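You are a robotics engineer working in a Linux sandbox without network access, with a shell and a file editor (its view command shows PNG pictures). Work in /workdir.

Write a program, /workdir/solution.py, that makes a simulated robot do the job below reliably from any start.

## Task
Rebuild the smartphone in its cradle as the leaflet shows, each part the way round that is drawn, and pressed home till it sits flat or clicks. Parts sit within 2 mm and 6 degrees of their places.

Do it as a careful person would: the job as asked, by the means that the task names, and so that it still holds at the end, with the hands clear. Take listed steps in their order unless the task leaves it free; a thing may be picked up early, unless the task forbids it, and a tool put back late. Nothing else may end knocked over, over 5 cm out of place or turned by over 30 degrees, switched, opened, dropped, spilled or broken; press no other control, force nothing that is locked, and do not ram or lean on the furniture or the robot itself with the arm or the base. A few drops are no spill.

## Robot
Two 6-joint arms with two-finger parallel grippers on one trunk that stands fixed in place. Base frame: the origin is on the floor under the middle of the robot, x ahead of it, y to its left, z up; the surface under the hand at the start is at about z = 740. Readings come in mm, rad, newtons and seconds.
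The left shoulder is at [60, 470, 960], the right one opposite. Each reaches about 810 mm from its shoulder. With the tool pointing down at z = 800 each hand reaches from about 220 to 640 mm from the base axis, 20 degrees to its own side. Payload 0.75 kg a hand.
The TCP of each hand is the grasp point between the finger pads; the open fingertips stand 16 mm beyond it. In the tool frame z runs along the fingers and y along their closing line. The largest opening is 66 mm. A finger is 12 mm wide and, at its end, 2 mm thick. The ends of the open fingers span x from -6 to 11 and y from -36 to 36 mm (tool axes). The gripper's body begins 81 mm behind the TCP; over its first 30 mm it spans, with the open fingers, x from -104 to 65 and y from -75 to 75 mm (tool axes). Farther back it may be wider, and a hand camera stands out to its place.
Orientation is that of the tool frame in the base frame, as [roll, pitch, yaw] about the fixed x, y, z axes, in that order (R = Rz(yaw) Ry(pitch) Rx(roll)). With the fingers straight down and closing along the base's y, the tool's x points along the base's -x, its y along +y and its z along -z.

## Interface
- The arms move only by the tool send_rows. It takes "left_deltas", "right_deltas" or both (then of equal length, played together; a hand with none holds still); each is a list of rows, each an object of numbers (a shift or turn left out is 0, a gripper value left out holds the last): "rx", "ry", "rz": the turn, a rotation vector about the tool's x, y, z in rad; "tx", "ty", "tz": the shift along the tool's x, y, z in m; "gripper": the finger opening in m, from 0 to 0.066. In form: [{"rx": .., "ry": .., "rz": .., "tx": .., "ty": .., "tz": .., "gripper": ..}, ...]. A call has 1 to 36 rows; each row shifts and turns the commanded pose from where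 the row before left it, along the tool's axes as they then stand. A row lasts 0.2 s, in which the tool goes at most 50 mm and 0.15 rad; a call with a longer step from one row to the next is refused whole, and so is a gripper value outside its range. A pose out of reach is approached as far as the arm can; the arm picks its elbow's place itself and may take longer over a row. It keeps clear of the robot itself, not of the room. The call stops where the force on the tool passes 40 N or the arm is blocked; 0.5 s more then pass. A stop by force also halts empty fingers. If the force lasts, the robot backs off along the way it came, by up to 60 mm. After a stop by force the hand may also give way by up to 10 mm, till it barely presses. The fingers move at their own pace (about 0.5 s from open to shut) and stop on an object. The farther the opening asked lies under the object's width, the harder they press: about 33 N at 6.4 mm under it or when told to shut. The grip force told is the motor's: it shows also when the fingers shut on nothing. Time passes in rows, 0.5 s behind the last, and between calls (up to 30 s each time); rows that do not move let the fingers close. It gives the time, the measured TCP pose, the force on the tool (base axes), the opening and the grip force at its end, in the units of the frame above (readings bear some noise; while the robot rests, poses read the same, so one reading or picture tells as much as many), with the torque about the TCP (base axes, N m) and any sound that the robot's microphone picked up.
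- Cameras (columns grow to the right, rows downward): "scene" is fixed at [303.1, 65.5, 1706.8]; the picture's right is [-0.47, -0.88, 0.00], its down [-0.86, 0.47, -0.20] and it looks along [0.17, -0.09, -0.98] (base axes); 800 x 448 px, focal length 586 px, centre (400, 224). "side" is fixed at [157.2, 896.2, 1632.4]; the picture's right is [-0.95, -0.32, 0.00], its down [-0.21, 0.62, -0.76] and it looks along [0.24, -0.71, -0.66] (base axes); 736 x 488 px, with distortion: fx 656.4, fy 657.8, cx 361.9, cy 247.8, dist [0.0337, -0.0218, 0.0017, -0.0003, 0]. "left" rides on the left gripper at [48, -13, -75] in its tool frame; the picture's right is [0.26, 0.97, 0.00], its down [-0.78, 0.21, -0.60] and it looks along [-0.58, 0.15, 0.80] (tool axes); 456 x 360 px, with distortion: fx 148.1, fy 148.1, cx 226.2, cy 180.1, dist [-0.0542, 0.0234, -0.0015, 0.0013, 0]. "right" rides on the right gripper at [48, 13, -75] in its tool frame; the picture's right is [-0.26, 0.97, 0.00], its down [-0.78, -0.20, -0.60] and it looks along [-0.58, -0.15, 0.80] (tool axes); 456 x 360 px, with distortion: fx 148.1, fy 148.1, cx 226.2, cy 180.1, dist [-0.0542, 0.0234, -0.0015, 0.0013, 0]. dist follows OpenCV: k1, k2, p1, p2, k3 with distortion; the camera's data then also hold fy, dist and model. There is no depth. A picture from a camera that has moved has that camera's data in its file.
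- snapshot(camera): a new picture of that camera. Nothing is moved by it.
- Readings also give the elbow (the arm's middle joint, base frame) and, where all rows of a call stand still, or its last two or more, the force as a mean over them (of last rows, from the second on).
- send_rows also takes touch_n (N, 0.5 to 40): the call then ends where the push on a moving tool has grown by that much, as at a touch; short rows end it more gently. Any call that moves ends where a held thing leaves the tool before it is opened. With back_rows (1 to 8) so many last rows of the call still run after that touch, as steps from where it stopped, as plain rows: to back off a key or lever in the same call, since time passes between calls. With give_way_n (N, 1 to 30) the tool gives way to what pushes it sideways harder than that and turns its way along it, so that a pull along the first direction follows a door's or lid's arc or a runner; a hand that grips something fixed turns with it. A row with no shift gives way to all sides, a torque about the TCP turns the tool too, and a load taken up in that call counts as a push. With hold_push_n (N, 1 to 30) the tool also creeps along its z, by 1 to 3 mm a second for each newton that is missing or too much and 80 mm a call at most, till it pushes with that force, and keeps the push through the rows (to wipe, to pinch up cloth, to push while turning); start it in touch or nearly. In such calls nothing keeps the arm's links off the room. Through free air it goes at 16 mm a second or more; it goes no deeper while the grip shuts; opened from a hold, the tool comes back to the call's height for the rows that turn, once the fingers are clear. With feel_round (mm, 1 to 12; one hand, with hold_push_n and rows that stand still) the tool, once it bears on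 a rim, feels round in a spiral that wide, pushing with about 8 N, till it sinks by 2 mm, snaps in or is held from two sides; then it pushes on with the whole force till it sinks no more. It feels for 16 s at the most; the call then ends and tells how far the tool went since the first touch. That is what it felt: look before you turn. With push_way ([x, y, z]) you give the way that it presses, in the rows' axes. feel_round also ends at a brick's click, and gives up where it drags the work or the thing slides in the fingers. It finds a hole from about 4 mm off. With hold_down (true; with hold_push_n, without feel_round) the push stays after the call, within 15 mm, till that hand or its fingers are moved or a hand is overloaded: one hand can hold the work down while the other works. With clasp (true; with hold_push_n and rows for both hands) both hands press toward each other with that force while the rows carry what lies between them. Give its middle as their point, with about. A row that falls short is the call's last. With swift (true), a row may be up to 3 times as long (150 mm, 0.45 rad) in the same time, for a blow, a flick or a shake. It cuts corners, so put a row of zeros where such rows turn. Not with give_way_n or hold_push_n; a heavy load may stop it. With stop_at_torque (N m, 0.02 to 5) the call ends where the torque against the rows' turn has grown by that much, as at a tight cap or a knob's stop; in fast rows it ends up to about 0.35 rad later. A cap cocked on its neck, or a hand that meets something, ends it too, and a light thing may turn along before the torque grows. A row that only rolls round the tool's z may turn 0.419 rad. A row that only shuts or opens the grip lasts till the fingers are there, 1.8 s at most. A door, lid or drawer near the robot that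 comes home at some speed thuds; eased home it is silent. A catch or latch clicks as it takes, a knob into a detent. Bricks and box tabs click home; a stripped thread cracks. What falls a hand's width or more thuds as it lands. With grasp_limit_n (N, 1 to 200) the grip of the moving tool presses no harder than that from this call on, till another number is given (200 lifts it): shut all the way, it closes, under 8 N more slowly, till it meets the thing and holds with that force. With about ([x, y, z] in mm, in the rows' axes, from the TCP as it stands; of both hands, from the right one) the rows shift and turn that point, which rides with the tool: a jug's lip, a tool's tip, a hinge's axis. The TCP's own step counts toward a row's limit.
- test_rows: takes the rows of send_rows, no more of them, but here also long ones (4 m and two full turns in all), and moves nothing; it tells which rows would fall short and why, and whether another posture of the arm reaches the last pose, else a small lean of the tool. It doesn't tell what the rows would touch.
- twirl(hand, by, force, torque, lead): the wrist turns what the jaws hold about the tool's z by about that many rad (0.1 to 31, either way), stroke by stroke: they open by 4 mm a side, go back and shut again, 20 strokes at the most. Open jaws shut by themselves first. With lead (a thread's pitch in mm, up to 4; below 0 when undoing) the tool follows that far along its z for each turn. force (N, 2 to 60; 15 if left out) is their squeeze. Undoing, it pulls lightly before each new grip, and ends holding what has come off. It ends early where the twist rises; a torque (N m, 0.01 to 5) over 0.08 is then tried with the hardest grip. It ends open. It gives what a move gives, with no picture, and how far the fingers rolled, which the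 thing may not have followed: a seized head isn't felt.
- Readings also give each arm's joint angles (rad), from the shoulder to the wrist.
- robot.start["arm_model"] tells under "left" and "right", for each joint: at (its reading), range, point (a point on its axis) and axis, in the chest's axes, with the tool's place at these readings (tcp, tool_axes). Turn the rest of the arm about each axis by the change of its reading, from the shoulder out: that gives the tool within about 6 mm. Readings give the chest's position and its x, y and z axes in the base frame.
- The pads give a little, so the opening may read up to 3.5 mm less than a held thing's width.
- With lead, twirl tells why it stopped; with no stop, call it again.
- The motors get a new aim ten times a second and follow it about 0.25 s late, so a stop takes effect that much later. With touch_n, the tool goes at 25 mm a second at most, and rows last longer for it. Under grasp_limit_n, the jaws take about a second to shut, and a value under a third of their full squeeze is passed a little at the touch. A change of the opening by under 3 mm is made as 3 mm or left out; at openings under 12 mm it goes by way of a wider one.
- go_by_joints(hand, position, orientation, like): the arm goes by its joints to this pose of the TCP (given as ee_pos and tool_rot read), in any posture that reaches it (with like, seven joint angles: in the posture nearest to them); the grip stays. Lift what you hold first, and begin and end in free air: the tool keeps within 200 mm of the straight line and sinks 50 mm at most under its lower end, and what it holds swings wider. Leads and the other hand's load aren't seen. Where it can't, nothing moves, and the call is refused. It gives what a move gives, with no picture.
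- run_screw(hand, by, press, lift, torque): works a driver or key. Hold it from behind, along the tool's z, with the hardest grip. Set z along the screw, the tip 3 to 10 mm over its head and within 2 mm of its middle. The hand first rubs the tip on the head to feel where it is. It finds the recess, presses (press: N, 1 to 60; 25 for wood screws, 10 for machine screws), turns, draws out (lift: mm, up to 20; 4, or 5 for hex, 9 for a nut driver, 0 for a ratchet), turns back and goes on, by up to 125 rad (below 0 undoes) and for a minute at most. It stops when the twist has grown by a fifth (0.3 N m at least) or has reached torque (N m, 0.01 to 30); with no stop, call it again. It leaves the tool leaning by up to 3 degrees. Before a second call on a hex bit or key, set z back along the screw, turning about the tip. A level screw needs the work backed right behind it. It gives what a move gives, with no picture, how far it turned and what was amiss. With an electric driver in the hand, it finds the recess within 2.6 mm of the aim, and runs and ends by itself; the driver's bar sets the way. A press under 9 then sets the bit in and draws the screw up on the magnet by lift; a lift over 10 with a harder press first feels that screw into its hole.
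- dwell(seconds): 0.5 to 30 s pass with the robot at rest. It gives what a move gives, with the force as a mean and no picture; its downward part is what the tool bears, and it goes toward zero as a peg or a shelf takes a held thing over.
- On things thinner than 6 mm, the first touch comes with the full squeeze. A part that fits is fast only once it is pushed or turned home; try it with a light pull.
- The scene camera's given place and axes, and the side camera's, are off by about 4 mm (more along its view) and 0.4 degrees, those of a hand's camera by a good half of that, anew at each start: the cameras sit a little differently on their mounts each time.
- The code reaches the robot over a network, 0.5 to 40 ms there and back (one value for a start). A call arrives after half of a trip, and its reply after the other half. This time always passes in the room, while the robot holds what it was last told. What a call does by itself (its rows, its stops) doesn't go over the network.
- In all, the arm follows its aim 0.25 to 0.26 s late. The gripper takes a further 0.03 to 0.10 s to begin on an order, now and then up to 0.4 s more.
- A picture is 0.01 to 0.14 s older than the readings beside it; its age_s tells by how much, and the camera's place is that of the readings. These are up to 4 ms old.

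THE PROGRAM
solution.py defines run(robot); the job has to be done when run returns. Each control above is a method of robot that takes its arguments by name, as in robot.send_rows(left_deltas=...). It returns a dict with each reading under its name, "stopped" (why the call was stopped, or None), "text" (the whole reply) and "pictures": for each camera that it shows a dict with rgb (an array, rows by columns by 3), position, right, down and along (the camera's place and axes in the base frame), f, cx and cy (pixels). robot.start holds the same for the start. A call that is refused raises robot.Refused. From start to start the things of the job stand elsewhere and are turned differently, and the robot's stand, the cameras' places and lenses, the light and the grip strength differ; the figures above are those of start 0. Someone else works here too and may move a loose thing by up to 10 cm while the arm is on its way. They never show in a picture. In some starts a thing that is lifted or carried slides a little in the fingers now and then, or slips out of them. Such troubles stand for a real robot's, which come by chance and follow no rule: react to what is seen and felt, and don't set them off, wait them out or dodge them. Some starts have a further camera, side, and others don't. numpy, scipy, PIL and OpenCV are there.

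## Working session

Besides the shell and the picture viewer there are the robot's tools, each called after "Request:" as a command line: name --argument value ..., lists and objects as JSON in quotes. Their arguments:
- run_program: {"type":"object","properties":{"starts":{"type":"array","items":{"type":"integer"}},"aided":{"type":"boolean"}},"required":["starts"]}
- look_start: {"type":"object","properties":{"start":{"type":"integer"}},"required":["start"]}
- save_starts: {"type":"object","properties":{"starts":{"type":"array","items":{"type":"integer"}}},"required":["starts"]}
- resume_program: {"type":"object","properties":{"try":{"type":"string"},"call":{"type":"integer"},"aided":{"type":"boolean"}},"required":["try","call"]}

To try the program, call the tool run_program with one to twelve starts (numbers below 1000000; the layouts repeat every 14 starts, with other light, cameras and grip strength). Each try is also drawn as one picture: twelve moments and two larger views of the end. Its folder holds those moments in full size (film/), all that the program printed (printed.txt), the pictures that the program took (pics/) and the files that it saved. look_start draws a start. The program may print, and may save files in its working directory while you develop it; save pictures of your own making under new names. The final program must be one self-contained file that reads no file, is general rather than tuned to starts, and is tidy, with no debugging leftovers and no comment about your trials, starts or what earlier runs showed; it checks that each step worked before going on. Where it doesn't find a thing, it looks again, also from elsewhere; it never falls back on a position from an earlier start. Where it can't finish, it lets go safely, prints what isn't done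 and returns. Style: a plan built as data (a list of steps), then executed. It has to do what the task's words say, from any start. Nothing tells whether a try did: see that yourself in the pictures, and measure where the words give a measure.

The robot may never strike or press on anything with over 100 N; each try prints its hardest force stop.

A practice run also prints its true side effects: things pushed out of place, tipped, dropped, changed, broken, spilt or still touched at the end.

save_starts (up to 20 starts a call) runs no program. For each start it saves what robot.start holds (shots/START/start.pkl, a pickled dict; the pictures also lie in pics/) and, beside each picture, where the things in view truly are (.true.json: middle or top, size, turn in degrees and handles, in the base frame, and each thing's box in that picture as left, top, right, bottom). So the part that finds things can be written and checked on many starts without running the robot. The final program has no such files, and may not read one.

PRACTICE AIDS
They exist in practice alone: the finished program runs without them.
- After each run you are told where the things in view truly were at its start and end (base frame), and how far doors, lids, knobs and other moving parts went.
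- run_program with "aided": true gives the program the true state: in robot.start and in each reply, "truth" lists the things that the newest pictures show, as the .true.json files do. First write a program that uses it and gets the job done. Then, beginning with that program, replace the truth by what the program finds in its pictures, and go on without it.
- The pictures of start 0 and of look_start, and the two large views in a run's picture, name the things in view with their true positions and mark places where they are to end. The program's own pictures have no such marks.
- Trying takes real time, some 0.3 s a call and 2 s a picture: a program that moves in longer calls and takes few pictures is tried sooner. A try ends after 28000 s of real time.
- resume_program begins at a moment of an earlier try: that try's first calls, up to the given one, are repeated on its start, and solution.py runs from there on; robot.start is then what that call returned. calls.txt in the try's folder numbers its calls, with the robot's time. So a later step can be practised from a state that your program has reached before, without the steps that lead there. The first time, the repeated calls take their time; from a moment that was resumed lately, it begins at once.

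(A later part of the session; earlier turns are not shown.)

```bash
cd /workdir && cat src/d_arm.py
```

```text
# ------------------------------------------------------------------------------------------------ belief

class Belief:
    """A Kalman filter over the arms' joint offsets and the poses of things, each relative to its parent."""

    def __init__(self):
        self.local, self.parent, self.slot, self.readings = {}, {}, {}, {}
        self.cov = np.zeros((0, 0))

    def put(self, name, parent, value, sigma):
        if name not in self.slot:
            self.slot[name] = slice(len(self.cov), len(self.cov) + 6)
            self.cov = np.pad(self.cov, (0, 6))
        self.local[name], self.parent[name] = value, parent
        self.cov[self.slot[name]] = self.cov[:, self.slot[name]] = 0
        self.loosen(name, sigma)

    def loosen(self, name, sigma):
        self.cov[self.slot[name], self.slot[name]] += np.diag(np.square(sigma))

    def fade(self, name, keep, sigma):
        self.local[name] = twist(keep * untwist(self.local[name]))
        self.cov[self.slot[name]] *= keep
        self.cov[:, self.slot[name]] *= keep
        self.loosen(name, sigma * np.sqrt(1 - keep ** 2))

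    def locate(self, name, seen_from=None):
        """A pose, and how it changes with the state, in its own axes."""
        T, J = np.eye(4), np.zeros((6, len(self.cov)))
        if name is not None:
            local, own = self.local[name], np.eye(6)
            if name in self.readings:
                remainder, angles = self.readings[name]
                local, own = forward(angles + self.local[name])
                local = remainder @ local
            T, J = self.locate(self.parent[name])
            T, J = T @ local, adjoint(inv(local)) @ J
            J[:, self.slot[name]] += own
        if seen_from is not None:
            origin, K = self.locate(seen_from)
            T = inv(origin) @ T
            J = J - adjoint(inv(T)) @ K
        return T, J

    def pose(self, name, seen_from=None):
        return self.locate(name, seen_from)[0]

    def hand_over(self, name, parent, sigma):
        T, J = self.locate(name, parent)
        self.cov[self.slot[name]] = J @ self.cov
        self.cov[:, self.slot[name]] = self.cov @ J.T
        self.local[name], self.parent[name] = T, parent
        self.loosen(name, sigma)

    def learn(self, J, prior, shift, information):
        """Takes in that the quantity J, expected within the covariance prior, is best estimated as shift."""
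        gain = self.cov @ J.T @ np.linalg.inv(prior)
        step = gain @ shift
        self.cov -= gain @ (prior - np.linalg.inv(np.linalg.inv(prior) + information)) @ gain.T
        self.cov = (self.cov + self.cov.T) / 2
        for name, slot in self.slot.items():
            self.local[name] = self.local[name] + step[slot] if name in self.readings else self.local[name] @ twist(step[slot])

    def family(self, name):
        return [name] + [n for child, parent in self.parent.items() if parent == name for n in self.family(child)]


# ------------------------------------------------------------------------------------------------ arms

SIDE = {'left': 1, 'right': -1}
SHOULDER = {hand: np.array([60., 470. * side, 960.]) for hand, side in SIDE.items()}
LINKS = [(0, 0, 0), (0, 0, 0), (59.55, 0, 300), (300, 0, 0), (0, 0, 0), (0, 0, 0)]
AXES = np.eye(3)[[2, 1, 1, 0, 1, 0]]
WRIST_TO_TOOL = pose_of([[0, 0, 1], [0, 1, 0], [-1, 0, 0]], (199.7, 0, 0))
JOINT_STOPS = np.array([(-3.05, -1.8, .25, -3.05, -1.8, -3.04), (3.05, 1.215, 3.1, 3.05, 2.19, 3.04)])
WORKING_RANGE = np.array([(-2.5, -1.5, .5, -2.2, .2, -2.9), (2.5, 1.175, 2.7, 2.2, 2.05, 2.9)])
FRICTION = np.array([7, 16, 11, 4, 4, 5]) * 1e-3
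STIFFNESS = np.array([75, 200, 170, 23, 28, 10]) * 1e3
WOBBLE = spread(.5, .5, .005, .005)
TIP = np.array([3.5, 0, 16.6])
HAND_OUTLINE = np.array([(x, side * y, z) for x, y, z in ((-104, 35, -96), (65, 40, -81), (0, 75, -81), (3.5, 36, 16.6))
                         for side in (-1, 1)])


def forward(angles):
    """The tool's pose from the shoulder at these joint angles, and its Jacobian in the tool's own axes."""
    T, points, axes = np.eye(4), [], []
    for angle, axis, link in zip(angles - (0, 0, np.pi / 2, 0, 0, 0), AXES, LINKS):
        T = T @ pose_of(turn(axis * angle), link)
        points.append(T[:3, 3])
        axes.append(T[:3, :3] @ axis)
    T = T @ WRIST_TO_TOOL
    return T, np.hstack([np.cross(axes, T[:3, 3] - points) @ T[:3, :3], axes @ T[:3, :3]]).T


def backward(T):
    """Joint angles (elbow up, wrist bent down) for a tool pose; out of reach, the elbow comes out too straight."""
    wrist = T @ inv(WRIST_TO_TOOL)
    x, y, z = wrist[:3, 3]
    upper, fore, crook = np.hypot(*LINKS[2][::2]), LINKS[3][0], np.arctan2(*LINKS[2][::2])
    bend = np.arccos(np.clip((x * x + y * y + z * z - upper ** 2 - fore ** 2) / (2 * upper * fore), -1, 1))
    waist = np.arctan2(y, x)
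    shoulder = np.arctan2(np.hypot(x, y), z) - np.arctan2(fore * np.sin(bend), upper + fore * np.cos(bend)) - crook
    R = (turn([0, 0, waist]) @ turn([0, shoulder + bend + crook - np.pi / 2, 0])).T @ wrist[:3, :3]
    return np.array([waist, shoulder, bend + crook,
                     np.arctan2(R[1, 0], -R[2, 0]), np.arccos(np.clip(R[0, 0], -1, 1)), np.arctan2(R[0, 1], R[0, 2])])


def tip_jacobian(angles):
    tool, J = forward(angles)
    return tool[:3, :3] @ (adjoint(pose_of(None, -TIP)) @ J)[:3]


def leaning(heading, lean, height=0.):
    """The tool's pose when the fingers point toward heading, lean from the plumb line and end at this height."""
    R = turn([0, 0, heading]) @ turn([0, -lean, 0]) @ np.diag([1., -1, -1])
    point = TIP - (5 * np.clip(lean / .4, -1, 1), 0, 0)
    lowest = min(R[2] @ (TIP + (x, 0, 0) - point) for x in (-5, 5))
    return pose_of(R, (0, 0, height - lowest) - R @ point)


def row_between(A, B):
    step = untwist(inv(A) @ B) * (1e-3, 1e-3, 1e-3, 1, 1, 1)
    return dict(zip(('tx', 'ty', 'tz', 'rx', 'ry', 'rz'), map(float, step)))


class Arm:
    """Leads one soft arm by the aims of its joints, allowing for their friction and for the sag it has met."""

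    def __init__(self, robot, belief, hand):
        self.robot, self.belief, self.hand = robot, belief, hand
        self.base, self.joints, self.tool, self.camera = (f'{hand} {what}' for what in ('base', 'joints', 'tool', 'camera'))
        self.sag, self.read, self.blur, self.clicked = np.zeros(6), None, .7, False
        belief.put(self.base, None, pose_of(None, SHOULDER[hand]), spread(5, .5, .0005, .001))
        belief.put(self.joints, self.base, np.zeros(6), [.012, .008, .008, .05, .05, .05])
        belief.put(self.tool, self.joints, np.eye(4), WOBBLE)
        self.take(robot.start)
        self.aim = self.angles
        mount = inv(self.read) @ Picture(robot.start['pictures'][hand]).pose
        belief.put(self.camera, self.tool, mount, spread(2.2, 2.2, .006, .006))

    def take(self, reply):
        """Takes in the readings of a reply."""
        def told(what):
            return np.array(reply[f'{self.hand}_{what}'], float)

        read = pose_of(Rotation.from_euler('xyz', told('tool_rot')).as_matrix(), told('ee_pos'))
        if self.read is not None:
            moved = untwist(inv(self.read) @ read) * (1, 1, 1, 200, 200, 200)
            self.belief.fade(self.tool, np.exp(-np.linalg.norm(moved) / 200), WOBBLE)
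        mirror = np.array([-1, 1, 1, -1, 1, -1]) if self.hand == 'left' else 1
        self.read, self.angles, self.opening = read, told('joint angles')[[0, 1, 3, 4, 5, 6]] * mirror, float(told('grip_width'))
        self.belief.readings[self.joints] = pose_of(None, -SHOULDER[self.hand]) @ read @ inv(forward(self.angles)[0]), self.angles
        self.clicked |= any(word in str(reply.get('heard')) for word in ('snap', 'click'))
        self.force, self.time, self.reply = told('wrist_force'), reply['time_s'], {k: v for k, v in reply.items() if k not in ('pictures', 'truth', 'arm_model')}  #D
        news = [l for l in reply['text'].split('\n') if l and not l.startswith(('left_', 'right_', 'time_s', 'chest', 'truth')) and 'joints allow' not in l]  #D
        if news and reply is not self.robot.start: note('NEWS', self.time, news)  #D

    def pose(self):
        return self.belief.pose(self.tool)

    def tip(self):
        return apply(self.pose(), TIP)

    def angles_for(self, T):
        """The joint readings at which the tool truly has this pose."""
        local = self.belief.local
        return backward(inv(local[self.base]) @ T @ inv(local[self.tool])) - local[self.joints]

    def pose_at(self, angles):
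        local = self.belief.local
        return local[self.base] @ forward(angles + local[self.joints])[0] @ local[self.tool]

    def reaches(self, T, spare=0.):
        angles = self.angles_for(T) + (0, spare, 0, 0, 0, 0)
        return bool(np.all((angles > WORKING_RANGE[0]) & (angles < WORKING_RANGE[1])))

    def call(self, rows, **options):
        reply = self.robot.send_rows(**{self.hand + '_deltas': rows}, **options)
        self.take(reply)
        if reply['stopped'] or 'out of reach' in reply['text'] or 'hold_push_n' in options:
            self.aim = self.angles
            return False
        return True

    def send(self, aims, opening=None, rest=1, pace=1.):
        """Leads the joints' aim through these angles; tells whether all of it ran."""
        rows = []
        for aim in np.clip(aims, *JOINT_STOPS):
            count, excess = 1, 1
            while excess >= 1:
                count = int(np.ceil(count * excess))
                poses = [forward(self.aim + (aim - self.aim) * i / count)[0] for i in range(count + 1)]
                steps = np.array([untwist(inv(A) @ B) for A, B in zip(poses, poses[1:])]).reshape(-1, 2, 3)
                excess = (np.linalg.norm(steps, axis=2) / (48, .145)).max() / pace
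            rows += [row_between(A, B) for A, B in zip(poses, poses[1:])]
            self.aim = aim
        if opening is not None:
            rows[0]['gripper'] = float(np.clip(opening / 1000, 0, .066))
        rows += [{}] * rest
        return all(self.call(rows[first:first + 36]) for first in range(0, len(rows), 36))

    def through(self, path):
        """The aims that lead the joints through these angles against their weight and friction."""
        return [now + self.sag + FRICTION * np.clip((now - before) / .004, -1, 1) for before, now in zip([self.angles] + path, path)]

    def bracing(self, force):
        """What the aims must lie ahead of the joints for the fingertips to push with this force."""
        return tip_jacobian(self.angles).T @ force / STIFFNESS

    def grip(self, opening, rest=2):
        self.send([self.aim], opening, rest)

    def rise(self, by, **options):
        T = self.pose()
        self.send(self.through([self.angles_for(raised(T, by * share)) for share in (.15, .4, 1)]), **options)

    def way_to(self, T, ceiling, load=()):
        """Joint angles that lead up, over and down to a pose, with the hand and its load above a height in between."""
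        outline = np.vstack([HAND_OUTLINE, *load])

        def lifted(pose):
            return self.angles_for(raised(pose, max(ceiling - apply(pose, outline)[:, 2].min(), 0)))

        first, last = lifted(self.pose()), lifted(T)
        count = int(np.abs(last - first).max() / .27) + 1
        return [lifted(self.pose_at(first + (last - first) * i / count)) for i in range(count + 1)]

    def run_in(self, T, rise=8., way=(), learn=1., **options):
        """Comes down onto a pose with every joint turning its set way, so that friction holds each back alike each time.

        Returns by how much the fingertips missed it."""
        goal = self.angles_for(T)
        J, wrist = tip_jacobian(goal), np.array([.016 * np.sign(goal[3]), .016, .012])
        run = np.r_[np.linalg.solve(J[:, :3], (0, 0, -rise) - J[:, 3:] @ wrist), wrist]
        if self.send(self.through([*way] + [goal - share * run for share in (1, .7, .35, 0)]), **options):
            J = forward(self.angles + self.belief.local[self.joints])[1]
            self.sag = np.clip(self.sag + learn * np.linalg.solve(J, untwist(inv(self.pose()) @ T)), -.05, .05)
        note(f'   run t={self.time} miss', apply(T, TIP) - self.tip(), T[:3, :3] @ untwist(inv(self.pose()) @ T)[3:] * 1e3, 'F', self.force, 'sag', (self.sag * 1e3).round(), 'q', self.angles, level=2)  #D
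        return apply(T, TIP) - self.tip()

    def settle(self, T, aside, height, rise=8., tries=7):
        """Runs in till the fingertips are within these distances of a pose."""
        for i in range(tries):
            miss = self.run_in(T, rise, learn=.6 if i else .8)
            if np.hypot(*miss[:2]) < aside and abs(miss[2]) < height:
                return True
        return False
```

```bash
cd /workdir && cat src/e_sight.py
```

```text
# ------------------------------------------------------------------------------------------------ sight

WORK_DEPTH = 690.


def tones(colours):
    """Colours in terms in which a change of the light is a mere shift."""
    bright = np.maximum(colours[..., :1], 0)
    return np.concatenate([.5 * np.log((bright + 30) / 200), 2 * colours[..., 1:] / (bright + 50)], -1)


class Sight:
    """Measures and finds things in the pictures of the hand cameras."""

    def __init__(self, robot, belief):
        self.robot, self.belief = robot, belief

    def bodies(self, names, seen_from=None):
        return [(SHAPES[name], self.belief.pose(name, seen_from)) for name in names]

    def others(self, but):
        return [name for name in self.belief.local if name in SHAPES and name not in but]

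    def fingers(self, arm):
        return finger_shape(arm.opening), self.belief.pose(arm.tool, arm.camera)

    def picture(self, arm):
        taken = self.robot.snapshot(camera=arm.hand)['pictures'][arm.hand]
        log_picture(self, arm, taken)  #D
        return Picture(taken, arm.blur)

    def match(self, arm, picture, name, alone=False):
        """Fits a thing, with all that lies on it, to a picture."""
        T, J = self.belief.locate(name, arm.camera)
        prior = J @ self.belief.cov @ J.T + np.diag(np.square(spread(.06, .1, .001, .001)))
        names = [] if name == arm.tool else [name] if alone else self.belief.family(name)
        still = self.bodies(self.others(names), arm.camera) + [(TABLE, self.belief.pose(None, arm.camera))]
        moving, still = (self.bodies(names, arm.camera), still + [self.fingers(arm)]) if names else ([self.fingers(arm)], still)
        size = np.abs(moving[0][0].corners[:, :2]).max()
        doubt = np.sqrt(np.diag(prior) @ np.square([1, 1, .3, .3 * size, .3 * size, size])) * picture.focal[0] / np.linalg.norm(T[:3, 3])
        steps = (3, 1.7, 1, 1) if doubt > 2.5 else (1.7, 1, 1) if doubt > 1 else (1, 1)
        shift, information, template = align(picture, moving, still, T, prior, steps)
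        return template, (J, prior, shift, information)

    def accept(self, arm, name, template, finding):
        likeness, support = template.likeness(), template.support()
        log_match(arm, name, template, finding, likeness, support)  #D
        if likeness < .55 or support < .3:
            return False
        self.belief.learn(*finding)
        if likeness > .7:
            arm.blur = float(np.sqrt(np.clip(arm.blur ** 2 + template.softer, .3, 2.5)))
        return True

    def see(self, arm, picture, name, alone=False):
        """Tells whether a thing shows where it is believed to be, and takes in its exact pose if so."""
        return self.accept(arm, name, *self.match(arm, picture, name, alone))

    def relief(self, x, y, half, pitch, but):
        """A function that gives the height of the known things under points, for a square around (x, y)."""
        bodies = [(TABLE, np.eye(4))] + self.bodies(self.others(but))
        heights = from_above(bodies, x, y, half, pitch)[2]

        def height_under(points):
            cells = np.clip(np.round((np.asarray(points)[..., :2] - (x, y)) / pitch).astype(int) + len(heights) // 2, 0, len(heights) - 1)
            return heights[cells[..., 1], cells[..., 0]]
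        return height_under

    def candidates(self, arm, picture, name, centre, radius, yaws, count):
        """Level poses around centre at which the picture is more like the thing's top view than like the known things."""
        family = self.belief.family(name)
        bodies, camera = self.bodies(family, name), self.belief.pose(arm.camera)
        corners = np.vstack([apply(T, shape.corners) for shape, T in bodies])
        half, plane = np.hypot(*corners[:, :2].T).max() + 1, centre[2] + .6 * corners[:, 2].max()
        pitch = max(half / 45, .8 * (camera[2, 3] - plane) / picture.focal[0])
        paints, known, _ = from_above([(TABLE, np.eye(4))] + self.bodies(self.others(family)), *centre[:2], radius + half, pitch)
        steps = (np.arange(len(known)) - len(known) // 2) * pitch
        x, y = np.meshgrid(steps + centre[0], steps + centre[1])
        points = apply(inv(camera), np.c_[x.ravel(), y.ravel(), np.full(x.size, plane)])
        colours, inside = picture.sample(points, 1)
        hidden = grow(raster([self.fingers(arm)], -2, -2, .02, 200, 200)[0] > 0, 2)
        cells = np.clip(np.round((points[:, :2] / np.maximum(points[:, 2:], 1) + 2) / .02), 0, 199).astype(int)
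        inside = (inside & ~hidden[cells[:, 1], cells[:, 0]]).reshape(x.shape) & (paints != UNKNOWN)[known] & (x < WORK_DEPTH)
        image, behind = tones(colours).reshape(*x.shape, 3), tones(np.array([colour_of(paint) for paint in paints]))[known]
        for limit in (.18, .12, .08):
            plain = inside & np.isin(paints, ('table', 'mat'))[known] & (np.linalg.norm((image - behind)[..., 1:], axis=2) < limit)
            image -= np.median((image - behind)[plain], axis=0) if plain.any() else 0

        def misfit(tone):
            return np.float32(np.minimum(np.square(image - tone).sum(2), .08) * inside)

        strange, found = misfit(behind), []
        gains = {paint: strange - misfit(tones(colour_of(paint))) for shape, _ in bodies for paint in set(shape.paints) & set(PAINTS)}
        for yaw in yaws:
            paints, pattern, _ = from_above([(shape, flat(yaw=yaw) @ T) for shape, T in bodies], 0, 0, half, pitch)
            score = sum(cv2.matchTemplate(gains[paint], np.float32(pattern == number), cv2.TM_CCORR)
                        for number, paint in enumerate(paints) if paint in gains) / (paints != UNKNOWN)[pattern].sum()
            for _ in range(count):
                _, best, _, at = cv2.minMaxLoc(score)
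                found.append((best, *(centre[:2] + (np.array(at) - len(score) // 2) * pitch), yaw))
                cv2.circle(score, at, 6, -9, -1)
        kept = []
        for score, x, y, yaw in sorted(found, reverse=True):
            if score > .002 and all(np.hypot(x - a, y - b) > 5 * pitch or np.cos(yaw - c) < .9 for a, b, c in kept):
                kept.append((x, y, yaw))
                if len(kept) <= count: note('     rough %.3f' % score, np.round([x, y, np.degrees(yaw)]), level=3)  #D
        return [flat(x, y, centre[2], yaw) for x, y, yaw in kept[:count]]

    def search(self, arm, picture, name, centre, radius, yaws, sigma):
        """Looks for a thing around a point; takes in the best match, or else leaves the belief as it is."""
        belief, loose = self.belief, name in PARTS
        before = dict(belief.local), dict(belief.parent), belief.cov.copy()
        poses = self.candidates(arm, picture, name, np.array(centre, float), radius, yaws, 4)
        if loose:
            poses = self.resting(arm, name, poses, centre, radius)
        results = []
        for pose in poses:
            belief.put(name, None, pose, sigma)
            template, finding = self.match(arm, picture, name)
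            results.append((template.likeness() + template.support(), pose, template, finding))
            note('   candidate', name, pose[:3, 3], np.degrees(yaw_of(pose)).round(), '%.2f %.2f' % (template.likeness(), template.support()), level=2)  #D
            if results[-1][0] > 1.4:
                break
        if results:
            _, pose, template, finding = max(results, key=lambda result: result[0])
            belief.put(name, None, pose, sigma)
            if template.support() > .42 and self.accept(arm, name, template, finding):
                return True
        belief.local, belief.parent, belief.cov = before
        return False

    def resting(self, arm, name, poses, centre, radius):
        """Moves poses along the line of sight onto what lies under them, and leaves out those that other parts take up."""
        (length, width, height), eye = PARTS[name].size, self.belief.pose(arm.camera)[:3, 3]
        height_under = self.relief(*centre[:2], radius + 100, 2, self.belief.family(name))
        kept = []
        for pose in poses:
            z = np.median(height_under(apply(pose, at_height(np.vstack([rect(length * s, width * s) for s in (.1, .3, .5)]), 0))))
            x, y, _ = eye + (pose[:3, 3] - eye) * (eye[2] - z - .6 * height) / (eye[2] - pose[2, 3] - .6 * height)
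            taken = [other for other in self.others([name, 'screen frame', 'main board']) if other in PARTS
                     and np.hypot(*(self.belief.pose(other)[:2, 3] - (x, y))) < 7]
            if z > TABLE_Z - 5 and not taken:
                kept.append(flat(x, y, z, yaw_of(pose)))
        return kept
```

```bash
cd /workdir && cat src/f_job.py
```

```text
# ------------------------------------------------------------------------------------------------ the job

LEANS = np.radians([36, 28, 20, 10])
CEILING, INSET = 790., 1.6
PARKING = {hand: flat(370, 340 * side, 900) @ leaning(0, .35) for hand, side in SIDE.items()}
FINGER_POINTS = np.array([(x + k * grown_x, y + k * grown_y, 16.6 - k * 31.6)
                          for k in (0, .05, .1, .16, .23, .3, .4, .6, 1)
                          for x, grown_x in ((-1.5, -8), (3.5, 0), (8.4, 7.4)) for y, grown_y in ((.1, 2.7), (1.5, 11.45))])

# pose: the tool in the part's axes.  across: how wide the part is between the fingers.
Grip = namedtuple('Grip', 'pose across cost')
# goal: where the part is set down on the way, or None if it goes to its seat, with this tilt.
Leg = namedtuple('Leg', 'cost arm grip goal tilt')


class Unfinished(Exception):
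    pass


def seat_of(name):
    return flat(*PARTS[name].seat)


def outline_of(name):
    length, width, _ = PARTS[name].size
    return at_height(rect(length, width), 0)


def grips_for(name, lowest_bite=-np.inf):
    (length, width, _), bite = PARTS[name].size, max(PARTS[name].bite, lowest_bite)
    for quarter, (rank, lean) in product(range(4), enumerate(LEANS)):
        across = length if quarter % 2 else width
        if across <= 60:
            yield Grip(leaning(quarter * np.pi / 2, lean, bite), across, [.5, 0, 1, 4][rank])


def entry(name, side, tilt):
    """The part's pose from its seat as it enters: the corner toward the arm goes first, a little inside its place."""
    (length, width, _), rim = PARTS[name].size, PARTS[name].rim
    corner = np.array([-length / 2, side * width / 2, 0])
    pitch, roll = np.maximum(tilt, abs(rim) * 1.1 / np.array([length, width]))
    R = turn([-side * roll, -pitch, 0])
    return pose_of(R, corner - R @ corner - rim * INSET * np.sign(corner))


def intrusion(T, opening, height_under):
    """How deep the fingers or the hand would reach into things at this pose."""
    points = np.vstack([(FINGER_POINTS + (0, opening / 2, 0)) * (1, side, 1) for side in (-1, 1)])
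    points, hand = apply(T, points), apply(T, HAND_OUTLINE[:-2])
    return max((height_under(points) - points[:, 2]).max(), TABLE_Z + 26 - hand[:, 2].min(), 0)


class Job:
    def __init__(self, robot):
        self.robot, self.belief = robot, Belief()
        self.arms = [Arm(robot, self.belief, hand) for hand in SIDE]
        self.sight = Sight(robot, self.belief)
        self.seated, self.out = [], None

    # ---------------------------------------------------------------- getting about

    def held_by(self, arm):
        return [name for name in PARTS if self.belief.parent.get(name) == arm.tool]

    def park(self, arm):
        arm.send(arm.through(arm.way_to(PARKING[arm.hand], CEILING + 20)))
        self.out = None

    def go(self, arm, T, **options):
        """Brings a hand over the work to a pose, once the other one is out of the way."""
        for other in self.arms:
            if other is not arm and self.out in (other.hand, 'both'):
                self.park(other)
        self.out = arm.hand
        load = [apply(self.belief.local[name], outline_of(name)) for name in self.held_by(arm)]
        far = np.hypot(*(apply(T, TIP) - arm.tip())[:2]) > 25 or np.abs(arm.angles_for(T) - arm.angles).max() > .3
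        arm.run_in(T, way=arm.way_to(raised(T, 8), CEILING, load) if far else [], **options)

    def look_from(self, arm, x, y, z):
        views = [flat(x, y, z) @ leaning(heading * SIDE[arm.hand], lean) for lean in (.6, .4) for heading in (0, -.3, -1.2, .5)]
        self.go(arm, next((T for T in views if arm.reaches(T)), views[0]), opening=66)
        return self.sight.picture(arm)

    # ---------------------------------------------------------------- finding things

    def survey(self):
        """Measures the fingers in the hand cameras, and finds the cradle, the mats and the back cover."""
        left, right = self.arms
        for arm in self.arms:
            picture = Picture(self.robot.start['pictures'][arm.hand])
            picture.image[..., 1:] = 0
            self.belief.learn(*self.sight.match(arm, picture, arm.tool)[1])
        self.out = 'both'
        self.belief.put('cradle', None, flat(540, 20, TABLE_Z + 6), spread(30, .1, .0005, .1))
        self.find_fixture(left, 'cradle', 540, 20)
        self.find_fixture(left, 'wide mat', 500, 220)
        self.belief.put('back cover', None, flat(500, 230, TABLE_Z), spread(50, 5, .1, 1))
        self.find('back cover')
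        self.find_fixture(right, 'module mat', 500, -180)

    def find_fixture(self, arm, name, x, y):
        sigma = spread(10, .2, .001, .1)
        if name in MATS:
            self.belief.put(name, None, flat(x, y, TABLE_Z + MAT_HEIGHT), sigma)
            for part in PARTS:
                if PARTS[part].mat == name:
                    self.belief.put(part, name, flat(*PARTS[part].stand, STAND_HEIGHT), spread(.5, .15, .004, .01))
        for dx, dy in ((-25, 0), (-60, 50), (-60, -50), (-100, 0)):
            picture = self.look_from(arm, x + dx, y + dy + 40 * SIDE[arm.hand] * (name == 'cradle'), 870)
            if self.sight.search(arm, picture, name, (x, y, TABLE_Z + 6), 140, np.radians(np.arange(-32, 33, 4)), sigma):
                self.sight.see(arm, picture, name)
                self.sight.see(arm, picture, arm.tool)
                return
        raise Unfinished(f'the {name} was not found')

    def find(self, name):
        """Looks for a part around where it was last believed to be, then further and further off."""
        large = max(PARTS[name].size) > 50
        (x, y), z, step = self.belief.pose(name)[:2, 3], *((870, 130) if large else (805, 80))
        places = {(np.clip(x + i * step, 400, 560), np.clip(y + j * step, -380, 420)) for i, j in product(range(-1, 2), range(-2, 3))}
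        for px, py in sorted(places, key=lambda place: np.hypot((4 if large else 1) * (place[0] - x), place[1] - y)):
            arm = self.arms[int(py < 0)]
            picture = self.look_from(arm, px - 15, py, z)
            self.take_bearings(arm, picture, name)
            yaws = np.radians(np.arange(0, 360, 8 if large else 15))
            if self.sight.search(arm, picture, name, (px, py, TABLE_Z + 4), 1.5 * step, yaws, spread(4, 2.5, .05, .15)):
                return
        raise Unfinished(f'the {name} was not found')

    def take_bearings(self, arm, picture, but=None):
        """Measures the nearest of the large things, which tells where the camera is."""
        known = [name for name in ('cradle', *MATS) if name in self.belief.local]
        self.sight.see(arm, picture, min(known, key=lambda name: np.linalg.norm(self.belief.pose(name)[:3, 3] - arm.tip())))

    def check(self, arm, name):
        """Takes a picture and measures a part in it, and what it lies on or goes onto."""
        picture = self.sight.picture(arm)
        self.take_bearings(arm, picture)
        for host in ('screen frame', 'main board'):
            if host in self.seated and np.linalg.norm(self.belief.pose(host)[:3, 3] - arm.tip()) < 110:
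                self.sight.see(arm, picture, host)
        seen = self.sight.see(arm, picture, name)
        note('   OFFSET', name, self.offset(name) * (1, 1, 1, 1e3, 1e3, 1e3), level=1 if np.abs(self.offset(name)).max() < 10 else 3)  #D
        return seen

    def offset(self, name):
        return untwist(inv(seat_of(name)) @ self.belief.pose(name, PARTS[name].host))

    # ---------------------------------------------------------------- choosing how to carry

    def ways_in(self, name, grips):
        """For each arm and grip, the least tilt at which it can bring the part to its seat."""
        seat = self.belief.pose(PARTS[name].host) @ seat_of(name)
        height_under = self.sight.relief(*seat[:2, 3], 70, .5, self.belief.family(name))
        for arm, grip in product(self.arms, grips):
            across_x = abs(grip.pose[0, 1]) > .7
            for degrees in range(0, 27, 2):
                tilt = np.radians([degrees, 0] if across_x else [0, degrees])
                T = seat @ entry(name, SIDE[arm.hand], tilt) @ grip.pose
                if arm.reaches(T) and arm.reaches(raised(T, 40)):
                    crowding = intrusion(T, grip.across + 2, height_under)
                    yield Leg(grip.cost + .5 * degrees + 2 * crowding + 3 * (not arm.reaches(T, .06)), arm, grip, None, tilt)
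                    break

    def next_leg(self, name):
        """The best way to take a part to its seat, or else to a free spot from which another grip can take it on."""
        here, family = self.belief.pose(name), self.belief.family(name)
        height_under = self.sight.relief(*here[:2, 3], 70, .5, family)
        on_stand = self.belief.parent[name] == PARTS[name].mat is not None

        def pick_cost(arm, grip):
            T = here @ grip.pose
            reached = arm.reaches(T, .015) and arm.reaches(raised(T, 40))
            return 2 * intrusion(T, min(grip.across + 4, 66), height_under) if reached else np.inf

        grips = list(grips_for(name, -np.inf if on_stand else .3))
        legs = [leg._replace(cost=leg.cost + pick_cost(leg.arm, leg.grip)) for leg in self.ways_in(name, grips)]
        direct = min(legs, key=lambda leg: leg.cost, default=Leg(np.inf, *[None] * 4))
        onward = sorted(self.ways_in(name, list(grips_for(name, .3))), key=lambda leg: leg.cost)
        picks = [(grip.cost + pick_cost(arm, grip), arm, grip) for arm, grip in product(self.arms, grips)]
        picks = sorted((pick for pick in picks if pick[0] < np.inf), key=lambda pick: pick[0])
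        for second in onward[:4]:
            for spot in self.free_spots(name) if second.cost + 6 < direct.cost else ():
                if second.arm.reaches(spot @ second.grip.pose, .1):
                    for cost, arm, grip in picks[:6]:
                        if cost + second.cost + 6 < direct.cost and arm.reaches(spot @ grip.pose, .05):
                            return Leg(cost, arm, grip, spot, None)
        if direct.cost == np.inf:
            raise Unfinished(f'the {name} is out of reach')
        return direct

    def free_spots(self, name):
        """Poses on the table or a mat, between the arms, with room for the part and the fingers."""
        length, width, _ = PARTS[name].size
        height_under = self.sight.relief(430, 0, 260, 2, self.belief.family(name))
        grid = np.array([(x, y, 0) for x, y in product(np.linspace(-.5, .5, 25), repeat=2)])
        room = grid * (length + (16 if length > 60 else 36), width + 36, 0)
        places = product(range(380, 481, 20), range(-140, 141, 20), np.radians([0, -30, 30, -60, 60, -90, 90]))
        for x, y, yaw in sorted(places, key=lambda p: np.hypot(p[0] - 410, p[1]) + 60 * abs(p[2])):
            heights = height_under(apply(flat(x, y, 0, yaw), room))
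            if np.ptp(heights) < 1.5 and heights.mean() < TABLE_Z + MAT_HEIGHT + 2:
                yield flat(x, y, heights.mean(), yaw)

    # ---------------------------------------------------------------- carrying

    def pick(self, arm, name, grip):
        """Takes a part; tells whether it is in the hand."""
        belief, height = self.belief, PARTS[name].size[2]
        planned = belief.pose(name)
        height_under = self.sight.relief(*planned[:2, 3], 70, .5, belief.family(name))
        openings = np.minimum(grip.across + np.array([12, 8, 4]), 66)
        opening = min(openings, key=lambda o: round(intrusion(planned @ grip.pose, o + 2, height_under)))
        self.go(arm, raised(planned @ grip.pose, height + 22), opening=min(grip.across + 30, 66))
        if not self.check(arm, name):
            self.find(name)
            return False
        arm.settle(raised(belief.pose(name) @ grip.pose, height + 4), 1.5, 1.5, tries=3)
        if not self.check(arm, name):
            return False
        arm.grip(opening, rest=0)
        T = belief.pose(name) @ grip.pose
        arm.settle(raised(T, height + 3), 1., 1.5, tries=3)
        if not arm.settle(T, 1., .6, rise=height + 3):
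            note('   unsettled pick')  #D
        arm.grip(0, rest=3)
        note('   shut', apply(T, TIP) - arm.tip(), 'width', arm.opening, 'of', grip.across)  #D
        if not -3.5 < arm.opening - grip.across < 1.5:
            arm.grip(opening)
            arm.rise(25)
            belief.loosen(name, spread(3, 1, .05, .2))
            return False
        belief.hand_over(name, arm.tool, spread(.7, .4, .02, .02))
        arm.load = arm.opening
        arm.rise(25, pace=.5)
        return True

    def let_go(self, arm, name, onto):
        """Opens as far as there is room, and rises clear of the part."""
        self.belief.hand_over(name, onto, spread(.5, .5, .03, .02))
        height_under = self.sight.relief(*arm.tip()[:2], 50, .5, self.belief.family(name))
        room = min((10, 7, 5, 3.5), key=lambda by: round(intrusion(raised(arm.pose(), .7), arm.opening + by + 1.5, height_under)))
        note('   room', room)  #D
        arm.load = 0
        arm.grip(arm.opening + room)
        arm.rise(14, pace=.5)

    def set_down(self, arm, name, spot):
        def goal():
            return spot @ inv(self.belief.local[name])

        self.go(arm, raised(goal(), 12))
        self.check(arm, name)
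        arm.run_in(raised(goal(), 4))
        arm.run_in(raised(goal(), -2), learn=0)
        self.let_go(arm, name, None)
        x, y, _ = self.belief.local[name][:3, 3]
        self.belief.put(name, None, flat(x, y, spot[2, 3], yaw_of(self.belief.local[name])), spread(2, .3, .003, .06))
        self.check(arm, name)

    def insert(self, arm, name, tilt):
        """Lowers a part corner first into its place, draws it up against the rim, and lets it go."""
        part, side, belief = PARTS[name], SIDE[arm.hand], self.belief
        corner = np.array([-part.size[0] / 2, side * part.size[1] / 2, 0])

        def goal():
            return belief.pose(part.host) @ seat_of(name) @ entry(name, side, tilt) @ inv(belief.local[name])

        def stray():
            return apply(twist(self.offset(name)), corner) - corner

        self.go(arm, raised(goal(), 16))
        belief.loosen(name, spread(.5, .3, .02, .02))
        self.check(arm, name)
        arm.settle(raised(goal(), 8), 1., 1.5, tries=3)
        self.check(arm, name)
        for _ in range(6):
            arm.run_in(raised(goal(), 4), rise=6, learn=.5)
            arm.run_in(raised(goal(), -1.5), learn=0)
            miss = np.abs(stray() - (apply(entry(name, side, tilt), corner) - corner))
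            note('   down', self.offset(name) * (1, 1, 1, 1e3, 1e3, 1e3), 'corner', stray())  #D
            if miss[:2].max() < (INSET - .4 if part.rim else .5):
                break
        if part.rim:
            toward = part.rim * np.sign(corner)
            axes, start, shift = belief.pose(part.host)[:3, :3], raised(arm.pose(), -1.5), (toward - stray()) * (1, 1, 0)
            path = [arm.angles_for(pose_of(None, axes @ shift * share) @ start) for share in (.3, .7, 1)]
            push = arm.bracing(axes @ toward - (0, 0, 1.5))
            arm.send([aim + share * push for aim, share in zip(arm.through(path), (.5, .8, 1))], rest=2)
            note('   drag', self.offset(name) * (1, 1, 1, 1e3, 1e3, 1e3), 'corner', stray(), 'F', arm.force)  #D
            arm.send([arm.angles + arm.sag], rest=0)
            note('   ease', self.offset(name) * (1, 1, 1, 1e3, 1e3, 1e3), 'corner', stray(), 'F', arm.force)  #D
        self.let_go(arm, name, part.host)
        belief.put(name, part.host, seat_of(name), spread(1.2, .8, .06, .04))
        self.check(arm, name)

    def inspect(self, arm, names):
        """Measures parts in the phone from two sides."""
        x, y, _ = np.mean([self.belief.pose(name)[:3, 3] for name in names], 0)
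        for dx, dy in ((-75, -10), (-15, 80)):
            picture = self.look_from(arm, x + dx, y + dy * SIDE[arm.hand], 792)
            self.take_bearings(arm, picture)
            self.sight.see(arm, picture, 'screen frame')
            for name in names:
                self.sight.see(arm, picture, name)
                note('   INSPECT', name, self.offset(name) * (1, 1, 1, 1e3, 1e3, 1e3), np.sqrt(np.diag(self.belief.cov)[self.belief.slot[name]]) * (1, 1, 1, 1e3, 1e3, 1e3))  #D

    # ---------------------------------------------------------------- pressing

    def press(self, name):
        part, belief = PARTS[name], self.belief

        def touch(arm, lean):
            top = apply(belief.pose(name), (0, 0, part.size[2]))
            away = top - SHOULDER[arm.hand]
            return flat(*top) @ leaning(np.arctan2(away[1], away[0]) + .35 * SIDE[arm.hand], lean)

        arm, lean = min(product(self.arms, np.radians([30, 36, 42])),
                        key=lambda c: max(c[0].angles_for(touch(*c))[1], 1.02) + .1 * c[1] + .03 * (c[0].hand != self.out))
        self.go(arm, raised(touch(arm, lean), 8), opening=0)
        T = touch(arm, lean)
        arm.settle(raised(T, 2), 1., 1.2, rise=6, tries=4)
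        arm.clicked = False
        arm.run_in(raised(T, -1), rise=6, learn=0)
        touching, down = arm.aim, arm.bracing(np.array([0, 0, -1.]))
        for force in (6, 11, 16, 22):
            arm.send([touching + force * down], rest=2)
            note(f'   push {force}', apply(T, TIP) - arm.tip(), 'F', arm.force, 'aim1 %.3f' % arm.aim[1], arm.clicked)  #D
            if arm.clicked:
                break
        arm.send([touching], rest=0)
        arm.rise(14, pace=.5, opening=min(min(part.size[:2]) + 20, 66))
        if arm.clicked:
            belief.put(name, part.host, seat_of(name), spread(.2, .1, .002, .005))
        self.check(arm, name)
        return arm.clicked

    # ---------------------------------------------------------------- steps

    def fit(self, name):
        for _ in range(5):
            leg = self.next_leg(name)
            note('LEG', name, leg.arm.hand, 'cost %.1f' % leg.cost, 'heading %.0f' % np.degrees(yaw_of(leg.grip.pose)), 'lean %.0f' % np.degrees(np.arcsin(leg.grip.pose[2, 0])), 'tilt', None if leg.tilt is None else np.degrees(leg.tilt), None if leg.goal is None else untwist(leg.goal)[[0, 1, 2, 5]], level=0)  #D
            if not self.pick(leg.arm, name, leg.grip):
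                continue
            if leg.goal is not None:
                self.set_down(leg.arm, name, leg.goal)
                continue
            checkpoint(self, 'held ' + name)  #D
            self.insert(leg.arm, name, leg.tilt)
            self.inspect(leg.arm, [name])
            checkpoint(self, 'placed ' + name)  #D
            done = name == 'screen frame' or self.press(name)
            note('PRESSED', name, done, level=0)  #D
            self.seated.append(name)
            return
        raise Unfinished(f'the {name} could not be fitted')

    def fit_row(self, *names):
        """Fits parts that lie side by side, the hardest to reach first, so that the hand never leans over a neighbour."""
        def distance(name):
            seat = self.belief.pose(PARTS[name].host) @ seat_of(name)
            return min(np.linalg.norm(seat[:3, 3] - shoulder) for shoulder in SHOULDER.values())

        for name in sorted(names, key=distance, reverse=True):
            if name not in self.seated:
                self.fit(name)
                checkpoint(self, 'done ' + name)  #D

    def withdraw(self):
        for arm in self.arms:
            if self.out in (arm.hand, 'both'):
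                self.park(arm)


PLAN = [
    (Job.survey,),
    (Job.fit_row, 'screen frame'),
    (Job.fit_row, 'earpiece', 'wide camera', 'main camera'),
    (Job.fit_row, 'vibration unit', 'charging socket', 'loudspeaker'),
    (Job.fit_row, 'main board'),
    (Job.fit_row, 'card reader', 'chip shield'),
    (Job.fit_row, 'battery'),
    (Job.fit_row, 'speaker cover', 'board cover'),
    (Job.fit_row, 'back cover'),
    (Job.withdraw,),
]


def run(robot):
    job = Job(robot)
    try:
        for action, *names in PLAN:
            action(job, *names)
    except (Unfinished, robot.Refused) as trouble:
        print('Not finished:', trouble)
```

```bash
cd /workdir && cat src/z_debug.py build.py
```

```text
# ---- development harness
import traceback, io
LOG, PANELS, VERBOSE, TRACE = [], [], 1, open('trace.txt', 'w') if os.path.basename(os.getcwd()) not in ('workdir', 'src') else io.StringIO()
def note(*a, level=1):
    print(*a, file=TRACE, flush=True)
    if level <= VERBOSE: print(*a)
def log_picture(sight, arm, taken):
    b = sight.belief
    LOG.append(dict(tag=str(arm.time), cam=arm.hand, pic=taken, read=arm.reply, opening=arm.opening, blur=arm.blur, parents=dict(b.parent),
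                    poses={n: b.pose(n, arm.camera) for n in b.local}, world=b.pose(arm.camera)))
    note(f'  picture {len(LOG) - 1} t={arm.time}', level=2)
def panel(tpl, scale):
    if tpl.empty: return np.zeros((20, 60, 3), np.uint8)
    B = np.linalg.inv(RGB_TO_YCC).T; h, w = tpl.size
    x, y = np.meshgrid(tpl.low[0] + tpl.pitch * np.arange(w), tpl.low[1] + tpl.pitch * np.arange(h))
    raw = tpl.picture.sample(np.c_[x.ravel(), y.ravel(), np.ones(h * w)] * 100, 1)[0].reshape(h, w, 3) @ B
    mod = tpl.palette[tpl.label] @ B; mod[tpl.at] = tpl.model @ B
    return np.hstack([cv2.resize(np.clip(a, 0, 255).astype(np.uint8)[::-1, ::-1, ::-1], None, fx=scale, fy=scale, interpolation=cv2.INTER_CUBIC) for a in (raw, mod)])
def log_match(arm, name, tpl, finding, likeness, support):
    import dbg
    J, prior, shift, information = finding
    note(f'   see {arm.hand[0]} {name:15s} like {likeness:.2f} sup {support:.2f} shift', shift[:3], (shift[3:] * 1e3).round(), 'chi %.1f' % np.sqrt(shift @ np.linalg.solve(prior, shift)), 'blur %.2f' % arm.blur,
         level=1 if likeness < .6 or support < .35 else 2)
    if name in PARTS and (max(tpl.size) < 130 or name in ('back cover',) or likeness < .6) or likeness < .6:
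        PANELS.append(dbg.label(panel(tpl, 1 if max(tpl.size) > 130 else 2), f'{len(LOG) - 1} {name[:6]} {likeness:.2f} {support:.2f}'))
class Counted:
    def __init__(self, robot, count=0): self._robot, self.count, self.start, self.Refused, self.truth = robot, count, robot.start, robot.Refused, None
    def __getattr__(self, name):
        def call(**k):
            self.count += 1
            r = getattr(self._robot, name)(**k)
            if r.get('truth'): self.truth = r['truth']
            return r
        return call
def checkpoint(job, tag):
    robot = job.robot
    state = dict(belief=vars(job.belief), arms=[{k: v for k, v in vars(a).items() if k not in ('robot', 'belief')} for a in job.arms],
                 job={k: v for k, v in vars(job).items() if k not in ('robot', 'belief', 'arms', 'sight')}, count=robot.count)
    pickle.dump(state, open(f'ck_{robot.count}.pkl', 'wb'))
    told = ''
    for t in robot.truth or []:
        if t['name'].replace('flat ', '').startswith(tag.partition(' ')[2]): told = f"truth {t['centre']} yaw {t['yaw']} tilt {t['tilt']} {t['foot_top_z']}"
    note('CK', robot.count, tag, 't=%.0f' % max(a.time for a in job.arms), told, level=0 if not tag.startswith('held') else 1)
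    if tag == STOP: raise KeyboardInterrupt
def restore(robot, path):
    state = pickle.load(open(path, 'rb'))
    job = Job.__new__(Job); job.robot = Counted(robot, state['count']); job.belief = Belief(); vars(job.belief).update(state['belief']); vars(job).update(state['job'])
    job.arms = []
    for d in state['arms']:
        a = Arm.__new__(Arm); vars(a).update(d, robot=job.robot, belief=job.belief); job.arms.append(a)
    job.sight = Sight(job.robot, job.belief)
    return job
def experiment(job):
    for action, *names in PLAN:
        if action is Job.survey and 'cradle' in job.belief.local: continue
        action(job, *names)
        if action is Job.survey:
            for n in ('cradle', *MATS, 'back cover'): note(n, untwist(job.belief.pose(n)) * (1, 1, 1, 57.3, 57.3, 57.3), level=0)
            checkpoint(job, 'survey')
RESUME = STOP = None
def run(robot):
    import dbg
    t0 = time.process_time()
    job = restore(robot, RESUME) if RESUME else Job(Counted(robot))
    try: experiment(job)
    except KeyboardInterrupt: pass
    except Exception: note(traceback.format_exc()[-1200:], level=0)
    finally:
        pickle.dump(LOG, open('log.pkl', 'wb'))
        for i in range(0, len(PANELS), 40): cv2.imwrite(f'fits{i // 40}.png', dbg.sheet(PANELS[i:i + 40]))
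        note('END calls', job.robot.count, 'pictures', len(LOG), 'cpu %.0f' % (time.process_time() - t0), level=0)
"""python3 build.py [debug] [resume=runs/X/ck_N.pkl] [stop='done battery'] [exp=file] [v=1] [out=solution.py]"""
import sys,glob,re
args=dict(a.partition('=')[::2] for a in sys.argv[1:])
files=sorted(glob.glob('/workdir/src/[a-y]_*.py'))
text='\n\n'.join(open(f).read() for f in files)
if 'debug' in args:
    text+='\n\n'+open('/workdir/src/z_debug.py').read()
    if 'resume' in args: text+=f"\nRESUME={('/workdir/'+args['resume'])!r}\n"
    if 'stop' in args: text+=f"\nSTOP={args['stop']!r}\n"
    if 'v' in args: text+=f"\nVERBOSE={args['v']}\n"
    if 'exp' in args: text+='\n'+open(args['exp']).read()
else:
    text=''.join(l for l in text.splitlines(True) if not l.rstrip().endswith('#D'))
    text=re.sub(r'\n\n\n(?=    )','\n\n',text)
open(args.get('out','/workdir/solution.py'),'w').write(text)
compile(text,'solution','exec')
```

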